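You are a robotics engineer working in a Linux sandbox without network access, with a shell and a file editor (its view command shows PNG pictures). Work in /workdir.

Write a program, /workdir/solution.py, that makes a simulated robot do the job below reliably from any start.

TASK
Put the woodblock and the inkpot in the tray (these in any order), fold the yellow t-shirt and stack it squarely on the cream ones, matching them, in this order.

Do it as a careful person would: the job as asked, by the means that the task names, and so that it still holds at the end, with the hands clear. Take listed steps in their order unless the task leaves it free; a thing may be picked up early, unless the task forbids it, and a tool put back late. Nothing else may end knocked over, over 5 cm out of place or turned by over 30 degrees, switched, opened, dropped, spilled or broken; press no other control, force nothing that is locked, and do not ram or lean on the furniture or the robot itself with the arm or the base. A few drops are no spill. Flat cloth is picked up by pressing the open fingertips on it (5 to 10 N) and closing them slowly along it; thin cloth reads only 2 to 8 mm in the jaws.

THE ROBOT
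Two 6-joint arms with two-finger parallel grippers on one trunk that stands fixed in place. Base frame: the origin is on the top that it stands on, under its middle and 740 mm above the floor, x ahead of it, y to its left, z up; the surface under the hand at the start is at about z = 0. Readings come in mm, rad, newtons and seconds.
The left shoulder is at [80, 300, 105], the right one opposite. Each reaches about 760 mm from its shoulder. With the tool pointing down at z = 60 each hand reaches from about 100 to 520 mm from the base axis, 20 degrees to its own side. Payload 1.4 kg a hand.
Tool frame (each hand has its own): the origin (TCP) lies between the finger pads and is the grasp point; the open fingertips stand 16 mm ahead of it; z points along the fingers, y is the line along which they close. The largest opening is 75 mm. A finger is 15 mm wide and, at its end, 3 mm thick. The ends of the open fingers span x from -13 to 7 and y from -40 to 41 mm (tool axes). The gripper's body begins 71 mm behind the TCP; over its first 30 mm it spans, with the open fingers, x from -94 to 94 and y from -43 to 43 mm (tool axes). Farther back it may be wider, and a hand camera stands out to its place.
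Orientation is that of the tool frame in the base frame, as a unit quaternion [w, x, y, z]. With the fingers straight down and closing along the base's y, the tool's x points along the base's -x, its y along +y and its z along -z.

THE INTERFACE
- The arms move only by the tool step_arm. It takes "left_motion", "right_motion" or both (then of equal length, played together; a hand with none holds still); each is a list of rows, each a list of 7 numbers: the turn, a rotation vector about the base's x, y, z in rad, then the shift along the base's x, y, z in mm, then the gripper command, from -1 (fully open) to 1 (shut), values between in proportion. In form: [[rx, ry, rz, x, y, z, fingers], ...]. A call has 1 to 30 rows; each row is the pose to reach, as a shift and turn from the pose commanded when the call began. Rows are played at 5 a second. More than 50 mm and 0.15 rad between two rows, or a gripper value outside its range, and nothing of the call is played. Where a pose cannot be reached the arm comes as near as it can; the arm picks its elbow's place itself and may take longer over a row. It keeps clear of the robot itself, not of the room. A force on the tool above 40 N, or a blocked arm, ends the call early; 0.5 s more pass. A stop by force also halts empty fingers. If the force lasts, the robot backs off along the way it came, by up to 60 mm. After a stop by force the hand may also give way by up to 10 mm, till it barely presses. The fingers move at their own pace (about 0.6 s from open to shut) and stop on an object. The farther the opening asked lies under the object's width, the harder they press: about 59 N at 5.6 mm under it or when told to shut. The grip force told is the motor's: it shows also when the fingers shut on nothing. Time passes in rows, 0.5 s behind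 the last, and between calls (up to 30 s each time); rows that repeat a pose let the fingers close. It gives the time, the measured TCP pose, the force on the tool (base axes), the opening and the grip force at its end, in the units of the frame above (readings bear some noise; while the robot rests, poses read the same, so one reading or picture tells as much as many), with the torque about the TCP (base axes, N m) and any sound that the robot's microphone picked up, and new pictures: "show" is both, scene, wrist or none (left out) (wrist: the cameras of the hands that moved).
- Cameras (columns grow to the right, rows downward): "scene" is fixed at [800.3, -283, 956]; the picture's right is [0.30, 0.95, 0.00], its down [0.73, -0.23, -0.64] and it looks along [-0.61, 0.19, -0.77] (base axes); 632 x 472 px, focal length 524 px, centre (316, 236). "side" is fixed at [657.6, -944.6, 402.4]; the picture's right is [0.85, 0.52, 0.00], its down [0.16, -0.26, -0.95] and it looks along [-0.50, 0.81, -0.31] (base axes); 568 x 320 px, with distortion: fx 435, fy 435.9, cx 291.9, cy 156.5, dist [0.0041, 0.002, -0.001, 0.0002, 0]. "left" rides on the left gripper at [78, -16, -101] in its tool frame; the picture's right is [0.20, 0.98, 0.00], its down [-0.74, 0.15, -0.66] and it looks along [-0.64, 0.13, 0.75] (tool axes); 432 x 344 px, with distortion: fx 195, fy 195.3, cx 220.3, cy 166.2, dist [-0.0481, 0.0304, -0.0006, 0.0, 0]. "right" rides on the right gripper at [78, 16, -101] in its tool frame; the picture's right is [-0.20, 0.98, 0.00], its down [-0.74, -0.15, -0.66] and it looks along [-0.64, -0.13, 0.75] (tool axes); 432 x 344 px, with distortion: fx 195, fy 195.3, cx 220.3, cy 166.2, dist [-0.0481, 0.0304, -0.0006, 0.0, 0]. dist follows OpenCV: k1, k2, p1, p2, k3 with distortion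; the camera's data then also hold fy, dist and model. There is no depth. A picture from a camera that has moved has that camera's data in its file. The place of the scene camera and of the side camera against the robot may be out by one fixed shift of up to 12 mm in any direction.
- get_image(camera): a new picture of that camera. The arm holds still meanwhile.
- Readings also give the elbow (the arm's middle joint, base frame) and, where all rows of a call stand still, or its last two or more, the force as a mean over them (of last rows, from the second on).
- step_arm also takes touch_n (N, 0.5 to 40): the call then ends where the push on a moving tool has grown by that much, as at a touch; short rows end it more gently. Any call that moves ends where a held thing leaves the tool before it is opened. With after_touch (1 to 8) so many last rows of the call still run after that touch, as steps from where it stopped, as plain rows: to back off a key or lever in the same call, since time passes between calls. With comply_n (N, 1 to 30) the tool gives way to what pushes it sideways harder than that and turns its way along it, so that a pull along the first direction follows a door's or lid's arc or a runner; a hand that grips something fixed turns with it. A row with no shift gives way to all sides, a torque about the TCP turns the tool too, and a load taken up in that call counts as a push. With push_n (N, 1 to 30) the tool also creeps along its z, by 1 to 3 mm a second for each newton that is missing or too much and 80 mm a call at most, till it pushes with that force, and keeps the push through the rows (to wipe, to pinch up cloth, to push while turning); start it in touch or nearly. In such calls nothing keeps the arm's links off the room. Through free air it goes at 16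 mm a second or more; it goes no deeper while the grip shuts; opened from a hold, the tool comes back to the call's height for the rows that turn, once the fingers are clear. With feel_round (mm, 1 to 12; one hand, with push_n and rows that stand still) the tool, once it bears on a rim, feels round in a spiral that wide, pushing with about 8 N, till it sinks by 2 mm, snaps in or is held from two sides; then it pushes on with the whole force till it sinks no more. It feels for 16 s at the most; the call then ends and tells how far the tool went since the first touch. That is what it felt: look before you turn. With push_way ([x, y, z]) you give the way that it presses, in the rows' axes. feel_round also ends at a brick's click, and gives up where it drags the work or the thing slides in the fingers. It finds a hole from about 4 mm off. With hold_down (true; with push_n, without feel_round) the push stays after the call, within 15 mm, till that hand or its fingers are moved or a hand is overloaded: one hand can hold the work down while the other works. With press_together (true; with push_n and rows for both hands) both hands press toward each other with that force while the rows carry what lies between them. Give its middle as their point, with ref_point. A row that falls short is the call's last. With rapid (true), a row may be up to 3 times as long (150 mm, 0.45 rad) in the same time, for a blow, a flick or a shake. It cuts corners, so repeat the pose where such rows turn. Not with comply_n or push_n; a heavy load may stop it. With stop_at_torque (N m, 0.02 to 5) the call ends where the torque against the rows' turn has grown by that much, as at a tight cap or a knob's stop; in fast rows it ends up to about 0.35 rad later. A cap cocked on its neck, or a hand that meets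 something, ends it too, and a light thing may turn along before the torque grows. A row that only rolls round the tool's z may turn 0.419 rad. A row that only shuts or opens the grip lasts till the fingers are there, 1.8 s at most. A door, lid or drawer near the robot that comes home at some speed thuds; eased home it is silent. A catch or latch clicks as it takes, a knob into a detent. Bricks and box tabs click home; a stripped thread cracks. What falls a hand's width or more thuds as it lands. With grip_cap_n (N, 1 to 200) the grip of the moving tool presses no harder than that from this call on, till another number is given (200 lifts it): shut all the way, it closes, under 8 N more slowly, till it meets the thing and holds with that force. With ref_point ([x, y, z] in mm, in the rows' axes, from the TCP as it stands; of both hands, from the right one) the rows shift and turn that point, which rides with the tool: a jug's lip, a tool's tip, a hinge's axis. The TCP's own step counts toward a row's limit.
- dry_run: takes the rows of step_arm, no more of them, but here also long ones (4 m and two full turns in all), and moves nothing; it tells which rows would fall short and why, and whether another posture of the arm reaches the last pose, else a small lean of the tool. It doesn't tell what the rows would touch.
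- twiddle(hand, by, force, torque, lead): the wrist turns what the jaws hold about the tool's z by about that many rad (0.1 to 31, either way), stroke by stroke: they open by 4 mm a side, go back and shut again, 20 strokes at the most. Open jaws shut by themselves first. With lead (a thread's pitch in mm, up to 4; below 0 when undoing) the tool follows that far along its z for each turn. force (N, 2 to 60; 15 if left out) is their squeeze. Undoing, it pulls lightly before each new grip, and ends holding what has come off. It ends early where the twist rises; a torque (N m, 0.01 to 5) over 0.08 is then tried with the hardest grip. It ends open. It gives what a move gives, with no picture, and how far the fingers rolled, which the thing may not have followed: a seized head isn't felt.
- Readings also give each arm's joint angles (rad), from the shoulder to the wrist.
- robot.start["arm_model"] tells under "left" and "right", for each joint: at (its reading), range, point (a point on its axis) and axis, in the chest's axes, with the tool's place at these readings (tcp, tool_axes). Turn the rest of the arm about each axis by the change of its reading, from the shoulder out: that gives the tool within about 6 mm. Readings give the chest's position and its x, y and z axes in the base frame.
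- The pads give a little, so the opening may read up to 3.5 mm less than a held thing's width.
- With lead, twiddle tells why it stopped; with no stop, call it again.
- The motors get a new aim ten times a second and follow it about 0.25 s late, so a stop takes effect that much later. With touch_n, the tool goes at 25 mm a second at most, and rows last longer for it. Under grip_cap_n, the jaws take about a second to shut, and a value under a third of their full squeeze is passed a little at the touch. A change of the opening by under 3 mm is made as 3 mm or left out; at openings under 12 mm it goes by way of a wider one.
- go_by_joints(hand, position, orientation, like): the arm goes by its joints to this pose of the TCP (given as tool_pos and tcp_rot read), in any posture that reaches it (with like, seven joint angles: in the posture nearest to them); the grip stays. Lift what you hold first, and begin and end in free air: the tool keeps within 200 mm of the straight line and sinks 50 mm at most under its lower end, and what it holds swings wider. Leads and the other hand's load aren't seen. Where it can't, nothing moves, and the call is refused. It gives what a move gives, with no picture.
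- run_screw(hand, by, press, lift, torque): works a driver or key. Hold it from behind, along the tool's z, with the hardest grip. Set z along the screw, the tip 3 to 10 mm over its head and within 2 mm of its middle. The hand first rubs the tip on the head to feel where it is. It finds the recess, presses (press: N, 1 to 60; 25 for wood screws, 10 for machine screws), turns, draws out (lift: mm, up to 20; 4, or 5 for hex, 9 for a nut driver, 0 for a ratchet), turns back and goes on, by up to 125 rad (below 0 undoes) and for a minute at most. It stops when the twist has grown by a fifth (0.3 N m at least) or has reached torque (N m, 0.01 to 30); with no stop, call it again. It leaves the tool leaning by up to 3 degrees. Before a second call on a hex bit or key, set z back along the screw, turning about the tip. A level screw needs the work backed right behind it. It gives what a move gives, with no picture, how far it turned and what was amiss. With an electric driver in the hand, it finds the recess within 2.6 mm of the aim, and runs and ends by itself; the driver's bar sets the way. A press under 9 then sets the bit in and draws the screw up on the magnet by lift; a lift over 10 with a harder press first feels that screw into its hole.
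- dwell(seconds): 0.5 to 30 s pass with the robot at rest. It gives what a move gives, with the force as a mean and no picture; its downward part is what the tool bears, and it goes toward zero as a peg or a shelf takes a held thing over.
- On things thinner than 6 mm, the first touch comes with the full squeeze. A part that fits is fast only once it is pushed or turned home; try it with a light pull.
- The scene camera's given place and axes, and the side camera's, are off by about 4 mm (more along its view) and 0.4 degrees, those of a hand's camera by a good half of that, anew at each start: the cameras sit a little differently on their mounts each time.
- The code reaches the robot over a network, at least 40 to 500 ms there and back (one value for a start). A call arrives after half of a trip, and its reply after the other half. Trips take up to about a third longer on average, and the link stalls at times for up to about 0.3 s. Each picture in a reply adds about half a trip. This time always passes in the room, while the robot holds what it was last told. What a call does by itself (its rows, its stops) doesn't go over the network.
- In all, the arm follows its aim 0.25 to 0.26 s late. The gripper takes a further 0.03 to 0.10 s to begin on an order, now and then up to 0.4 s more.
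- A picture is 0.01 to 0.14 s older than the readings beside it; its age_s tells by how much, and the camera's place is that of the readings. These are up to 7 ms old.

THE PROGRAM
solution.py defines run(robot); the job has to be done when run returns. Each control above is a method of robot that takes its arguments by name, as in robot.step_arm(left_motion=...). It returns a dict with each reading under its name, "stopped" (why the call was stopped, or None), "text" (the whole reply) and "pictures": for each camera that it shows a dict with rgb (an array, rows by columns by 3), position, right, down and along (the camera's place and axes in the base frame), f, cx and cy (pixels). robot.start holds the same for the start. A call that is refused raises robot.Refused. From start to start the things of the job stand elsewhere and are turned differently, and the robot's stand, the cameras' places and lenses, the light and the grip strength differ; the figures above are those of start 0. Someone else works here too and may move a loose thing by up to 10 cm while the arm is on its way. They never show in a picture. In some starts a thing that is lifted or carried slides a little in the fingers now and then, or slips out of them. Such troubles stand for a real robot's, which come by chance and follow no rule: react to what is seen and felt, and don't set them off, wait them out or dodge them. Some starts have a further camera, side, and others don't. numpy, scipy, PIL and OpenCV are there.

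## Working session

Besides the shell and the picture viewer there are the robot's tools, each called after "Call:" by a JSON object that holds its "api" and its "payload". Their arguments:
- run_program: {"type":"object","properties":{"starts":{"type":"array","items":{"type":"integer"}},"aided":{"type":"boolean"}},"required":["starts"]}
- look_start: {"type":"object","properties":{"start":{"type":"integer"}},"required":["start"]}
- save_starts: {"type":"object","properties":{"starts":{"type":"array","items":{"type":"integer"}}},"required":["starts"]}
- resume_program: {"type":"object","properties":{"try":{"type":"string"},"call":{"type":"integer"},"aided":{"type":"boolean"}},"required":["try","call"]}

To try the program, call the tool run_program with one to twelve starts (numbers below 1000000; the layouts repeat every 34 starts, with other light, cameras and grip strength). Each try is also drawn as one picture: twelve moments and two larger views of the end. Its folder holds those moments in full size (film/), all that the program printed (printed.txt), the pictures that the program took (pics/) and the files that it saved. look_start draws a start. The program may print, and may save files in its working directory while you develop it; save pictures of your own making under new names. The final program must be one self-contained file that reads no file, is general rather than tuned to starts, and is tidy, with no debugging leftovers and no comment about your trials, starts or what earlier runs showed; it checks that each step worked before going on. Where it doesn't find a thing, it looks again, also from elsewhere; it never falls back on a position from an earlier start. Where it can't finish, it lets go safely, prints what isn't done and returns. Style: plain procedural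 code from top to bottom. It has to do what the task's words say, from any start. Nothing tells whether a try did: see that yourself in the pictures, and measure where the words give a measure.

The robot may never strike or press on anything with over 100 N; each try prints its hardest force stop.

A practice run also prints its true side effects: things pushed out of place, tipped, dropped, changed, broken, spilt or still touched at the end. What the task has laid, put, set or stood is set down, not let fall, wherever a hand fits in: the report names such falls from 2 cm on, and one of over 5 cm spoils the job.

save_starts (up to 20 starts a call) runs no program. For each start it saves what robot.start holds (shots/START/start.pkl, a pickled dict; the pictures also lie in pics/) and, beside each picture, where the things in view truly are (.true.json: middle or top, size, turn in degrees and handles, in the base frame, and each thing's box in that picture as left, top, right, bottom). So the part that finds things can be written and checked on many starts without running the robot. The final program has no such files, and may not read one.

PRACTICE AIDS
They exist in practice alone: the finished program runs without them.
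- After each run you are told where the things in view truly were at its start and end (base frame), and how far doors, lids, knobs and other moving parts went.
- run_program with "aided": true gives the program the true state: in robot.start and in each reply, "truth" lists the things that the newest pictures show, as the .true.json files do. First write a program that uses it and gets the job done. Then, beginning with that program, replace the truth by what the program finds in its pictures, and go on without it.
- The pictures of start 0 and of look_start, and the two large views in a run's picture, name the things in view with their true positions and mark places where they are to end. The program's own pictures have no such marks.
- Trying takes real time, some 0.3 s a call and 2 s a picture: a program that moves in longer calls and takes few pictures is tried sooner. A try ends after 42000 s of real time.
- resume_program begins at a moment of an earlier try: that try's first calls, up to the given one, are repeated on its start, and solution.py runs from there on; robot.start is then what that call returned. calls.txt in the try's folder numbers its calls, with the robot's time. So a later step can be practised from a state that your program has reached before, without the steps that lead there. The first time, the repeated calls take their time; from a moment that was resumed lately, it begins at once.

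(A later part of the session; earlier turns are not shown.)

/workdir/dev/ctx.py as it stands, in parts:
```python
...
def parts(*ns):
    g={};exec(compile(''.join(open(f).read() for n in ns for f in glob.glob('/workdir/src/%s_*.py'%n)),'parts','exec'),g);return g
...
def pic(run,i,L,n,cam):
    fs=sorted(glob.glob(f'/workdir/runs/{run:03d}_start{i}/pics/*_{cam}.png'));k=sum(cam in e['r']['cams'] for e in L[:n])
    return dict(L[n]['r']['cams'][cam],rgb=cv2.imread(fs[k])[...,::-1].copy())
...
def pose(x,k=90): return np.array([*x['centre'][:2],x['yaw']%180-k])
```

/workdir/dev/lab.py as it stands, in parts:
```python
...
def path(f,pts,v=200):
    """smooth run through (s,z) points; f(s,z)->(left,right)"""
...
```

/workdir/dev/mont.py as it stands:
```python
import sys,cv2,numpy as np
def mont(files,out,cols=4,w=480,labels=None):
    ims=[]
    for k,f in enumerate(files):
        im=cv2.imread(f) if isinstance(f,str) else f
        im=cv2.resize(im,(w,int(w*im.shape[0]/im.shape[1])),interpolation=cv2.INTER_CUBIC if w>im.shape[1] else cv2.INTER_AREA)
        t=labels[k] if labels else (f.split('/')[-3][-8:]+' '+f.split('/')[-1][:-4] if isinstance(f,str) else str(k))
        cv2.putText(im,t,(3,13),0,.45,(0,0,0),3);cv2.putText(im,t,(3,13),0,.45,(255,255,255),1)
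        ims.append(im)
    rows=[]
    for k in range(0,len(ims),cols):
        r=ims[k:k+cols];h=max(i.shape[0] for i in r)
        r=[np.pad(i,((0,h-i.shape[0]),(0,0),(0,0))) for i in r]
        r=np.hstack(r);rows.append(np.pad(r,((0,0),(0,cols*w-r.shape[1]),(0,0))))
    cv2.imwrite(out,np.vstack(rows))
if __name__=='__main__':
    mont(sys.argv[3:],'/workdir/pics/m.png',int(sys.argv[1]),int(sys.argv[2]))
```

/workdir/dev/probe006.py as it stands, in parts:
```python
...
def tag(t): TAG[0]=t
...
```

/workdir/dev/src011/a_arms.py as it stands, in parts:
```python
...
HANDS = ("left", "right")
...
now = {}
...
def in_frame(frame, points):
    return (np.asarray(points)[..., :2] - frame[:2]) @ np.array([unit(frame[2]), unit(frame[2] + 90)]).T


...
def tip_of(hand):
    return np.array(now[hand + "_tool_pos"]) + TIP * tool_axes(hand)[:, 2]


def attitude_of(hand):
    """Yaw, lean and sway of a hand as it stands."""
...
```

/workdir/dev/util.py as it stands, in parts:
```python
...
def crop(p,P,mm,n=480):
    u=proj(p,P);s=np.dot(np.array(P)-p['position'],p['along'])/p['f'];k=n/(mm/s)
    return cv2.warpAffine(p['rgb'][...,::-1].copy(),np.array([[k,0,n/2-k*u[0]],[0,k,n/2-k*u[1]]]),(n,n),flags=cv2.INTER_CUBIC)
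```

View /workdir/pics/m.png

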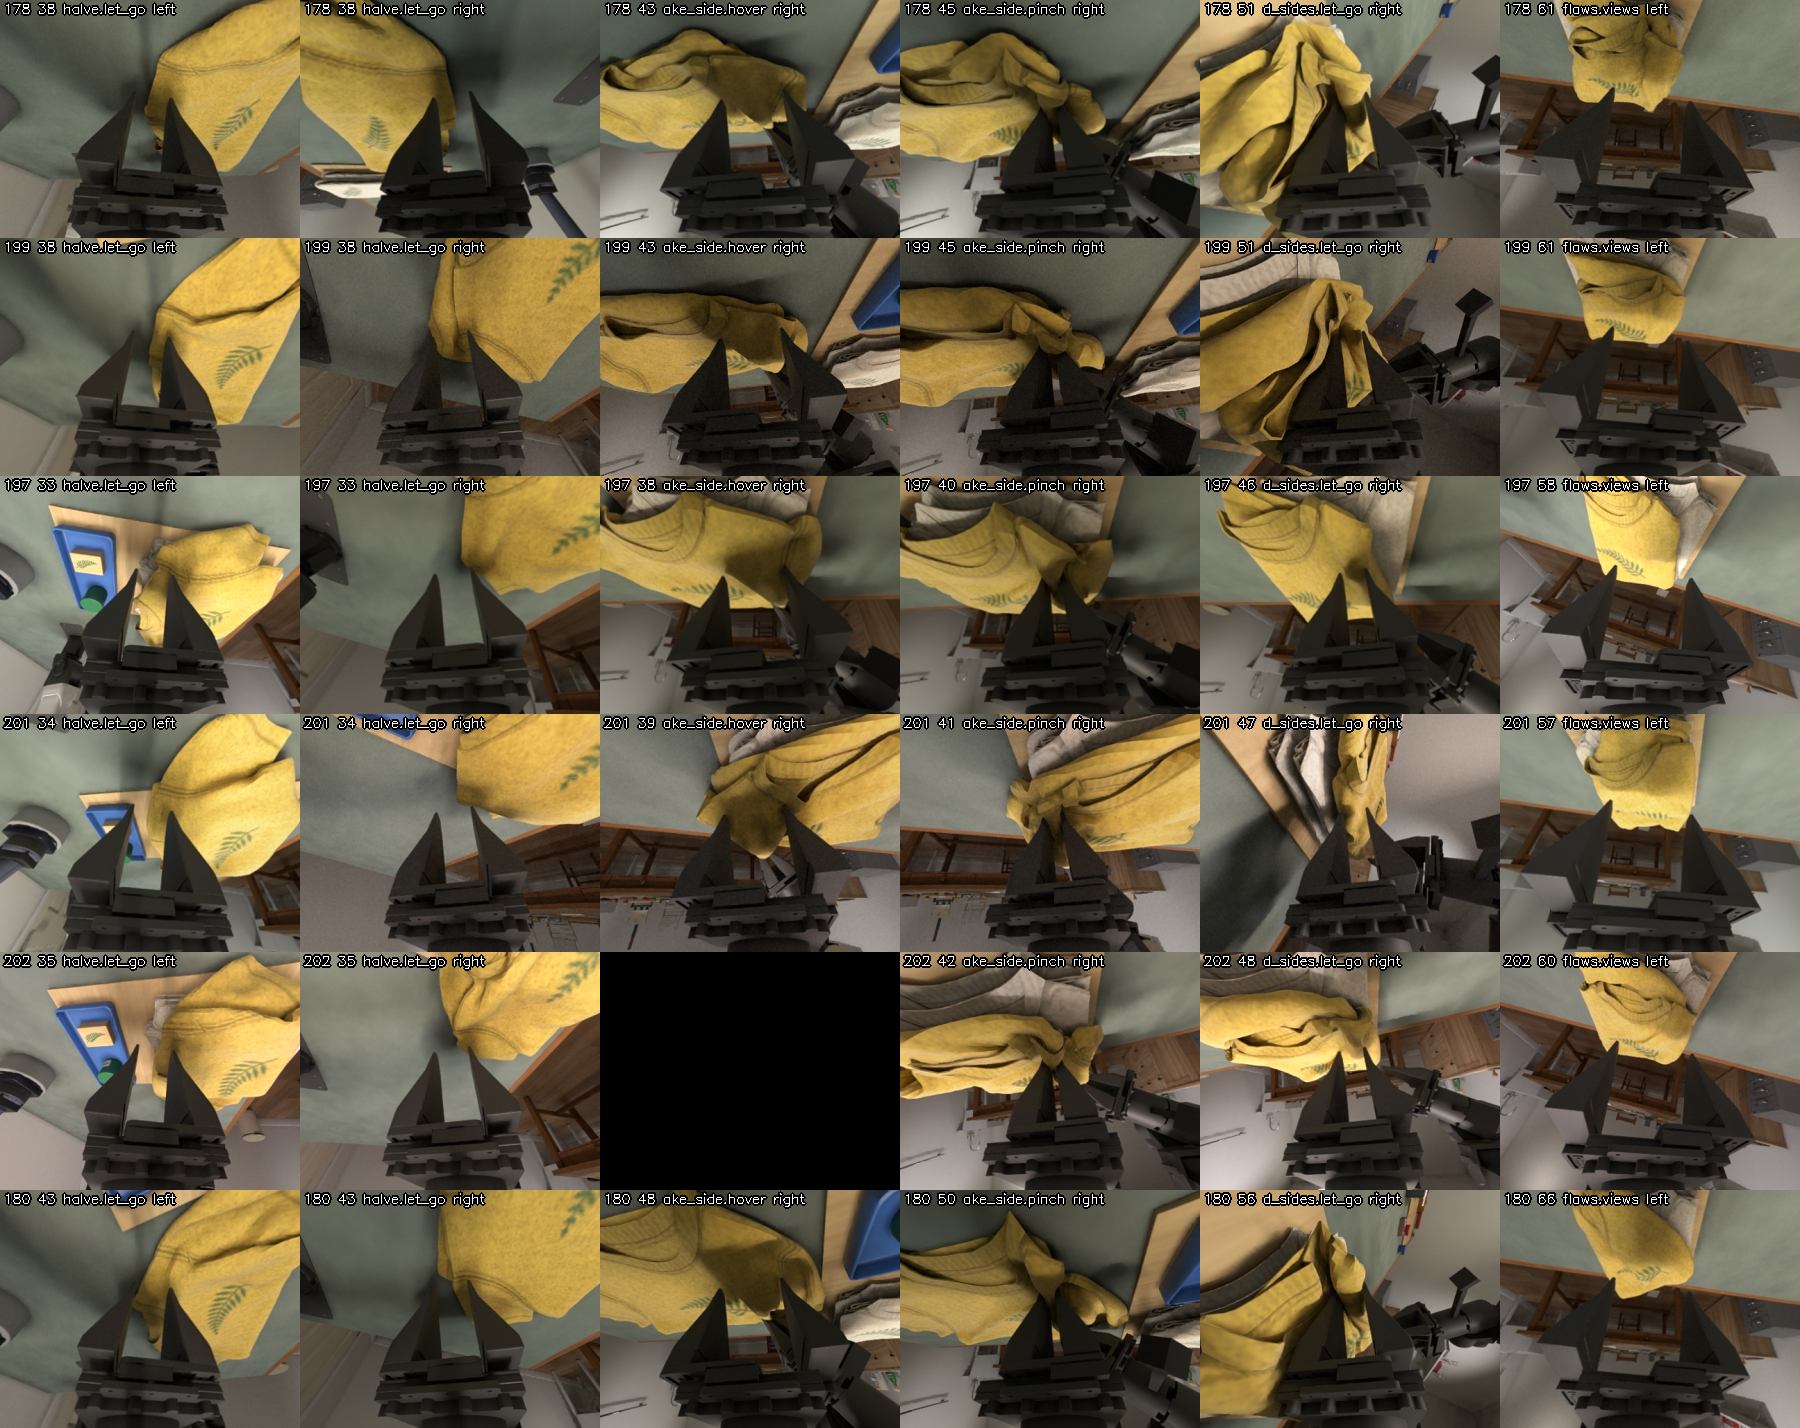

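```bash
cd /workdir && cat > dev/t17.py <<'EOF'
"""true hem corners and neck against the hands: hang, halved; hand poses in the side fold"""
import sys;sys.path.insert(0,'/workdir/dev')
from ctx import *
g=parts('a','b','c');globals().update({k:v for k,v in g.items() if k[0]!='_'})
np.set_printoptions(precision=0,suppress=True,linewidth=250,legacy='1.25')
run=int(sys.argv[1])
def st(L,n):
    for e in L[:n+1]: now.update({a:b for a,b in e['r'].items() if a!='cams'})
for i in map(int,sys.argv[3:]):
    L=util.log(run,i);N=[n for e in L for n in e.get('notes',[])];t=[n for n in N if n[0]=='target'][0];F=np.array(t[1]);z=t[2]
    f=lambda p:np.append(in_frame(F,p),p[2]-z)
    if 'h' in sys.argv[2]:
        k=[n for n,e in enumerate(L) if e['tag'] in('halve.carry','lay_down.carry') and 'left_tool_pos' in e['r']]
        if not k: continue
        st(L,k[0]);y=util.yel(L[k[0]]);o='%d s%d z%d hang L%s R%s'%(i,t[3],z,f(tip_of('left')),f(tip_of('right')))
        if y: o+=' hem %s %s nk %s'%(*[f(c) for c in y['own_corners'][:2]],f(y['neck']))
        st(L,k[1]);o+=' turn %s %s'%(f(tip_of('left'))[::2],f(tip_of('right'))[::2])
        n=[n for n,e in enumerate(L) if any(x[0]=='lengths' for x in e.get('notes',[]))][0];y=util.yel(L[n]);st(L,k[3])
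        o+=' end %s %s | hem %s %s nk %s top %d'%(f(tip_of('left'))[:2],f(tip_of('right'))[:2],*[f(c) for c in y['own_corners'][:2]],f(y['neck']),y['top_z']-z)
        print(o,np.array([x for x in L[n]['notes'] if x[0]=='lengths'][0][1]))
    if 's' in sys.argv[2]:
        k=[n for n,e in enumerate(L) if e['tag']=='fold_sides.carry' and 'left_tool_pos' in e['r']]
        if not k: continue
        F=pose([x for e in L[:k[0]+1] for x in e['r'].get('truth') or [] if x['name'].startswith('folded') and x['centre'][2]>30][-1]);z=48;o='%d s%d'%(i,t[3])
        for n in (k[0],k[1],k[3]):
            st(L,n);o+=' |'+''.join(' %s%s'%(f(tip_of(h)),np.array(attitude_of(h))[1:]) for h in HANDS)
        print(o)
EOF
python3 dev/t17.py 11 h 178 180 199 190 172 193 195 197 198 200 201 202; python3 dev/t17.py 10 h 137 140 143 148 150 151 152 154 157;  python3 dev/t17.py 11 s 178 180 199 190 172 193 195 197 198 200 201 202
```

```text
178 s1 z0 hang L[ 35. 102. 410.] R[  38. -125.  409.] hem [ 114. -149.   29.] [119.  48.  33.] nk [  4.  -9. 375.] turn [257. 189.] [256. 181.] end [29. 95.] [  37. -122.] | hem [  61. -149.    2.] [75. 63.  1.] nk [33. -7. 12.] top 46 [202. 206. 204.]
180 s1 z0 hang L[ 41. 115. 403.] R[  39. -126.  405.] hem [  72. -133.   23.] [81. 42. 35.] nk [  3.   2. 385.] turn [260. 190.] [260. 179.] end [ 33. 116.] [  39. -122.] | hem [  25. -130.    2.] [56. 69.  2.] nk [4. 5. 4.] top 48 [210. 202. 188.]
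199 s1 z0 hang L[ 29. 106. 401.] R[  28. -119.  404.] hem [ 100. -143.   40.] [55. 89.  2.] nk [ -3.  -2. 368.] turn [254. 194.] [250. 185.] end [ 24. 100.] [  28. -117.] | hem [  39. -159.    2.] [58. 77.  3.] nk [22.  2. 21.] top 43 [206. 202. 198.]
190 s1 z48 hang L[ 50. 125. 402.] R[  34. -120.  406.] hem [  74. -172.   60.] [ 71. 106.  20.] nk [ 19.  18. 378.] turn [266. 189.] [261. 179.] end [ 44. 114.] [  45. -119.] | hem [  94. -145.  -47.] [ 26. 122.  -2.] nk [31. 25. 10.] top 30 [224. 218. 212.]
172 s1 z48 hang L[ 44. 111. 395.] R[  26. -130.  409.] hem [111. -75.  58.] [ 38. 150. 154.] nk [ 13.  -5. 370.] turn [261. 187.] [253. 180.] end [ 34. 105.] [  40. -131.] | hem [ 95. -51. -21.] [179. 139. -17.] nk [ 4. -7.  0.] top 30 [254. 254. 252.]
193 s-1 z48 hang L[ 24.  96. 403.] R[  37. -134.  405.] hem [ 85. -97.  30.] [ 59. 104.  25.] nk [  1. -16. 378.] turn [245. 184.] [252. 185.] end [29. 92.] [  34. -133.] | hem [ 103. -108.    2.] [ 58.  83. -47.] nk [ 13. -20.   2.] top 23 [216. 216. 216.]
195 s1 z48 hang L[ 29. 131. 391.] R[  13. -105.  407.] hem [  74. -135.   36.] [88. 86. 17.] nk [-13.  17. 380.] turn [242. 190.] [234. 180.] end [ 21. 127.] [  23. -106.] | hem [ 65. -96. -46.] [60. 93.  4.] nk [-5. 18.  5.] top 23 [208. 202. 200.]
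197 s1 z48 hang L[ 33. 116. 387.] R[  20. -112.  409.] hem [  76. -162.   18.] [100.  93.   4.] nk [ 11.  -5. 367.] turn [249. 190.] [245. 178.] end [ 27. 107.] [  31. -117.] | hem [  70. -132.  -46.] [83. 91.  5.] nk [  9. -18.   9.] top 26 [210. 204. 200.]
198 s1 z48 hang L[ 38. 130. 398.] R[  20. -113.  409.] hem [  73. -143.   29.] [ 80. 121.  20.] nk [  8.  10. 378.] turn [251. 188.] [246. 184.] end [ 29. 125.] [  31. -113.] | hem [  57. -113.  -46.] [ 59. 134.  -8.] nk [12.  6.  5.] top 28 [200. 196. 188.]
200 s1 z48 hang L[ 49. 106. 401.] R[  27. -121.  409.] hem [  81. -180.   45.] [78. 74.  5.] nk [ 11.  11. 382.] turn [262. 187.] [256. 179.] end [ 39. 100.] [  41. -120.] | hem [  79. -131.  -46.] [87. 83.  1.] nk [24. 12. 11.] top 33 [206. 206. 202.]
201 s-1 z48 hang L[ 37. 113. 397.] R[  49. -109.  408.] hem [ 117. -105.   15.] [71. 86.  8.] nk [ 19.  -1. 385.] turn [263. 187.] [264. 183.] end [ 38. 105.] [  49. -110.] | hem [ 103. -116.   -8.] [ 39.  82. -35.] nk [ 32. -13.  10.] top 24 [208. 206. 206.]
202 s1 z48 hang L[ 44. 120. 393.] R[  25. -121.  407.] hem [  83. -169.   44.] [ 74. 112.   7.] nk [ 12.   9. 356.] turn [258. 190.] [251. 182.] end [ 37. 110.] [  39. -121.] | hem [  87. -116.  -46.] [ 78. 107.   1.] nk [39.  6. 17.] top 38 [208. 200. 192.]
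137 s1 z0 hang L[ 53.  95. 403.] R[  50. -104.  412.] hem [ 119. -110.   44.] [111.  63.  11.] nk [ 31.  -4. 387.] turn [269. 199.] [270. 193.] end [39. 93.] [  39. -101.] | hem [  77. -122.    2.] [90. 72. 13.] nk [24.  2. 12.] top 47 [210. 204. 200.]
140 s1 z48 hang L[ 34. 108. 408.] R[ 32. -90. 410.] hem [ 71. -75.  49.] [85. 85. 31.] nk [  3.  12. 406.] turn [251. 197.] [251. 199.] end [ 18. 106.] [ 17. -92.] | hem [105. -60. -43.] [ 80. 103.   1.] nk [ 5. 13.  2.] top 29 [220. 216. 216.]
143 s1 z48 hang L[ 57. 115. 383.] R[  49. -105.  405.] hem [ 126. -117.    6.] [107. 128.   3.] nk [ 31.  -3. 369.] turn [270. 192.] [272. 193.] end [ 46. 109.] [  43. -107.] | hem [107. -91. -41.] [ 87. 133.  10.] nk [ 17. -11.  -2.] top 27 [206. 200. 196.]
148 s1 z48 hang L[ 41.  94. 398.] R[ 38. -91. 415.] hem [119. -85.  45.] [90. 86.  9.] nk [ 22.  -2. 370.] turn [258. 202.] [257. 201.] end [24. 89.] [ 22. -93.] | hem [136. -68. -46.] [74. 80.  1.] nk [15.  4. 15.] top 37 [210. 204. 198.]
150 s1 z48 hang L[ 17. 103. 400.] R[ 17. -75. 419.] hem [  83. -166.   72.] [36. 74.  3.] nk [-11.  23. 380.] turn [237. 200.] [237. 202.] end [ -2. 100.] [ -5. -74.] | hem [ 121. -104.  -47.] [46. 68.  2.] nk [-8. 31.  3.] top 37 [192. 188. 180.]
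151 s-1 z48 hang L[ 42. 108. 395.] R[ 41. -95. 408.] hem [ 76. -51.  26.] [105.  57.  15.] nk [ 17.   4. 380.] turn [258. 192.] [253. 194.] end [ 25. 106.] [ 28. -96.] | hem [ 78. -51.   1.] [ 79.  70. -42.] nk [19. -0.  4.] top 36 [204. 200. 194.]
152 s1 z48 hang L[ 19. 117. 391.] R[  14. -105.  410.] hem [ 95. -77.  42.] [66. 97. 18.] nk [-10.  -5. 394.] turn [234. 194.] [237. 185.] end [ 10. 115.] [   7. -104.] | hem [ 83. -83. -46.] [ 22. 111.   1.] nk [-12.  -2.   5.] top 47 [212. 198. 188.]
154 s-1 z48 hang L[ 47.  95. 400.] R[ 50. -97. 410.] hem [100. -86.  55.] [91. 66.  7.] nk [ 26.  -1. 366.] turn [267. 195.] [258. 199.] end [30. 96.] [ 30. -99.] | hem [ 85. -85.   1.] [ 62.  52. -38.] nk [12.  1. -3.] top 43 [212. 206. 218.]
157 s1 z48 hang L[ 50. 107. 394.] R[ 45. -92. 413.] hem [141. -82.  49.] [107.  86.  13.] nk [ 20.   9. 389.] turn [266. 202.] [264. 197.] end [37. 98.] [ 31. -95.] | hem [148. -81. -46.] [61. 93.  1.] nk [9. 9. 3.] top 21 [224. 216. 212.]
178 s1 | [ 67.  72. 309.][ 39. -72.] [-29.  41. 305.][41. 71.] | [ 85. -99. 158.][ 20. -70.] [ -26. -110.  173.][12. 57.] | [82. 63. 19.][ 16. -41.] [-29.  65.  22.][11. 56.]
180 s1 | [ 75.  72. 319.][ 35. -68.] [-45.  49. 312.][51. 74.] | [  86. -108.  162.][ 16. -60.] [ -46. -121.  173.][19. 66.] | [86. 58. 18.][ 10. -36.] [-46.  58.  27.][17. 67.]
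199 s1 | [ 73.  62. 313.][ 41. -73.] [-11.  33. 310.][43. 72.] | [  86. -110.  163.][ 21. -65.] [  -9. -117.  168.][12. 61.] | [82. 58. 15.][ 16. -45.] [-13.  59.  21.][11. 56.]
190 s1 | [ 84.  61. 313.][ 25. -67.] [-45.  34. 317.][ 9. 58.] | [  98. -102.  166.][ 21. -55.] [ -38. -123.  165.][ 5. 41.] | [92. 61. 21.][ 11. -55.] [-45.  48.  17.][10.  1.]
172 s1 | [ 98.  65. 310.][ 27. -71.] [-52.  46. 310.][14. 63.] | [ 104. -104.  162.][ 20. -60.] [ -50. -115.  166.][ 5. 41.] | [102.  62.  16.][ 10. -50.] [-53.  61.  15.][30.  0.]
193 s-1 | [ 77. -64. 335.][ 38. -74.] [-40. -50. 330.][15. 63.] | [ 78. 101. 158.][ 34. -70.] [-41. 114. 165.][15. 55.] | [ 81. -65.  14.][29. -1.] [-40. -62.  16.][15. 70.]
195 s1 | [ 68.  73. 314.][ 22. -66.] [-38.  52. 315.][14. 69.] | [ 80. -92. 167.][ 16. -55.] [ -34. -114.  167.][ 6. 56.] | [74. 70. 17.][  5. -55.] [-40.  63.  18.][20.  1.]
197 s1 | [ 85.  61. 333.][ 23. -74.] [-26.  43. 335.][11. 64.] | [  80. -113.  168.][ 15. -55.] [ -28. -117.  164.][ 5. 36.] | [85. 58. 17.][  5. -55.] [-30.  56.  23.][15.  1.]
198 s1 | [ 66.  68. 313.][ 27. -72.] [-34.  45. 310.][ 7. 60.] | [ 72. -97. 169.][ 16. -55.] [ -28. -104.  163.][-0. 36.] | [71. 71. 13.][  5. -55.] [-32.  69.  21.][30.  0.]
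200 s1 | [ 76. 101. 334.][ 29. -74.] [-26.  73. 313.][ 5. 62.] | [ 96. -57. 167.][ 17. -60.] [-10. -79. 163.][-1. 36.] | [ 73. 103.  13.][ -0. -60.] [-34.  91.  14.][20. -0.]
201 s-1 | [ 74. -72. 333.][ -9. -73.] [-34. -37. 335.][35. 59.] | [ 71.  94. 164.][ -5. -50.] [-33. 126. 168.][20. 46.] | [ 72. -70.  17.][20.  1.] [-31. -49.  19.][22. 71.]
202 s1 | [ 70.  63. 318.][ 24. -72.] [-20.  38. 311.][15. 68.] | [  81. -101.  162.][ 20. -55.] [ -12. -120.  161.][ 4. 45.] | [74. 63. 19.][  6. -55.] [-21.  55.  18.][35.  1.]
```

```bash
cd /workdir && cat > dev/t18.py <<'EOF'
"""zoomed raw crops: t18.py run tag:cam:k[:x0:y0:w:h],... ids"""
import sys;sys.path.insert(0,'/workdir/dev')
from ctx import *
import os
run=int(sys.argv[1]);specs=[s.split(':') for s in sys.argv[2].split(',')];ims=[];labs=[]
for i in map(int,sys.argv[3:]):
    L=util.log(run,i)
    for tag,cam,k,*box in specs:
        idx=[n for n,e in enumerate(L) if e['tag']==tag and cam in e['r']['cams']]
        try:
            n=idx[int(k)];p=pic(run,i,L,n,cam);im=p['rgb'][...,::-1].copy()
            if len(box)==4: x,y,w,h=map(int,box);im=im[y:y+h,x:x+w]
            if len(box)==1:
                y=[util.yel(e) for e in L[:n+1] if util.yel(e)][-1];im=util.crop(p,y['centre'],int(box[0]),480)
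            if len(box)==2:
                y=[util.yel(e) for e in L[:n+1] if util.yel(e)][-1];im=util.crop(p,y['centre'],int(box[0]),480);h=int(240*int(box[1])/int(box[0]));im=im[240-h:240+h]
            im=np.clip(255*(im/255.)**.8,0,255).astype(np.uint8);ims.append(im);labs.append('%d %d %s %s'%(i,n,tag[-14:],cam))
        except IndexError:
            if not os.environ.get('SKIP'): ims.append(np.zeros((100,432,3),np.uint8));labs.append('')
mont(ims,'/workdir/pics/m.png',int(os.environ.get('C',len(specs))),int(os.environ.get('W',432)),labs)
EOF
cat dev/mont.py; C=3 W=600 SKIP=1 python3 dev/t18.py 11 take_side.hover:right:-1:0:0:432:180 178 180 199 190 172 193 195 197 198 200 201 202
```

```text
import sys,cv2,numpy as np
def mont(files,out,cols=4,w=480,labels=None):
    ims=[]
    for k,f in enumerate(files):
        im=cv2.imread(f) if isinstance(f,str) else f
        im=cv2.resize(im,(w,int(w*im.shape[0]/im.shape[1])),interpolation=cv2.INTER_CUBIC if w>im.shape[1] else cv2.INTER_AREA)
        t=labels[k] if labels else (f.split('/')[-3][-8:]+' '+f.split('/')[-1][:-4] if isinstance(f,str) else str(k))
        cv2.putText(im,t,(3,13),0,.45,(0,0,0),3);cv2.putText(im,t,(3,13),0,.45,(255,255,255),1)
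        ims.append(im)
    rows=[]
    for k in range(0,len(ims),cols):
        r=ims[k:k+cols];h=max(i.shape[0] for i in r)
        r=[np.pad(i,((0,h-i.shape[0]),(0,0),(0,0))) for i in r]
        r=np.hstack(r);rows.append(np.pad(r,((0,0),(0,cols*w-r.shape[1]),(0,0))))
    cv2.imwrite(out,np.vstack(rows))
if __name__=='__main__':
    mont(sys.argv[3:],'/workdir/pics/m.png',int(sys.argv[1]),int(sys.argv[2]))
```

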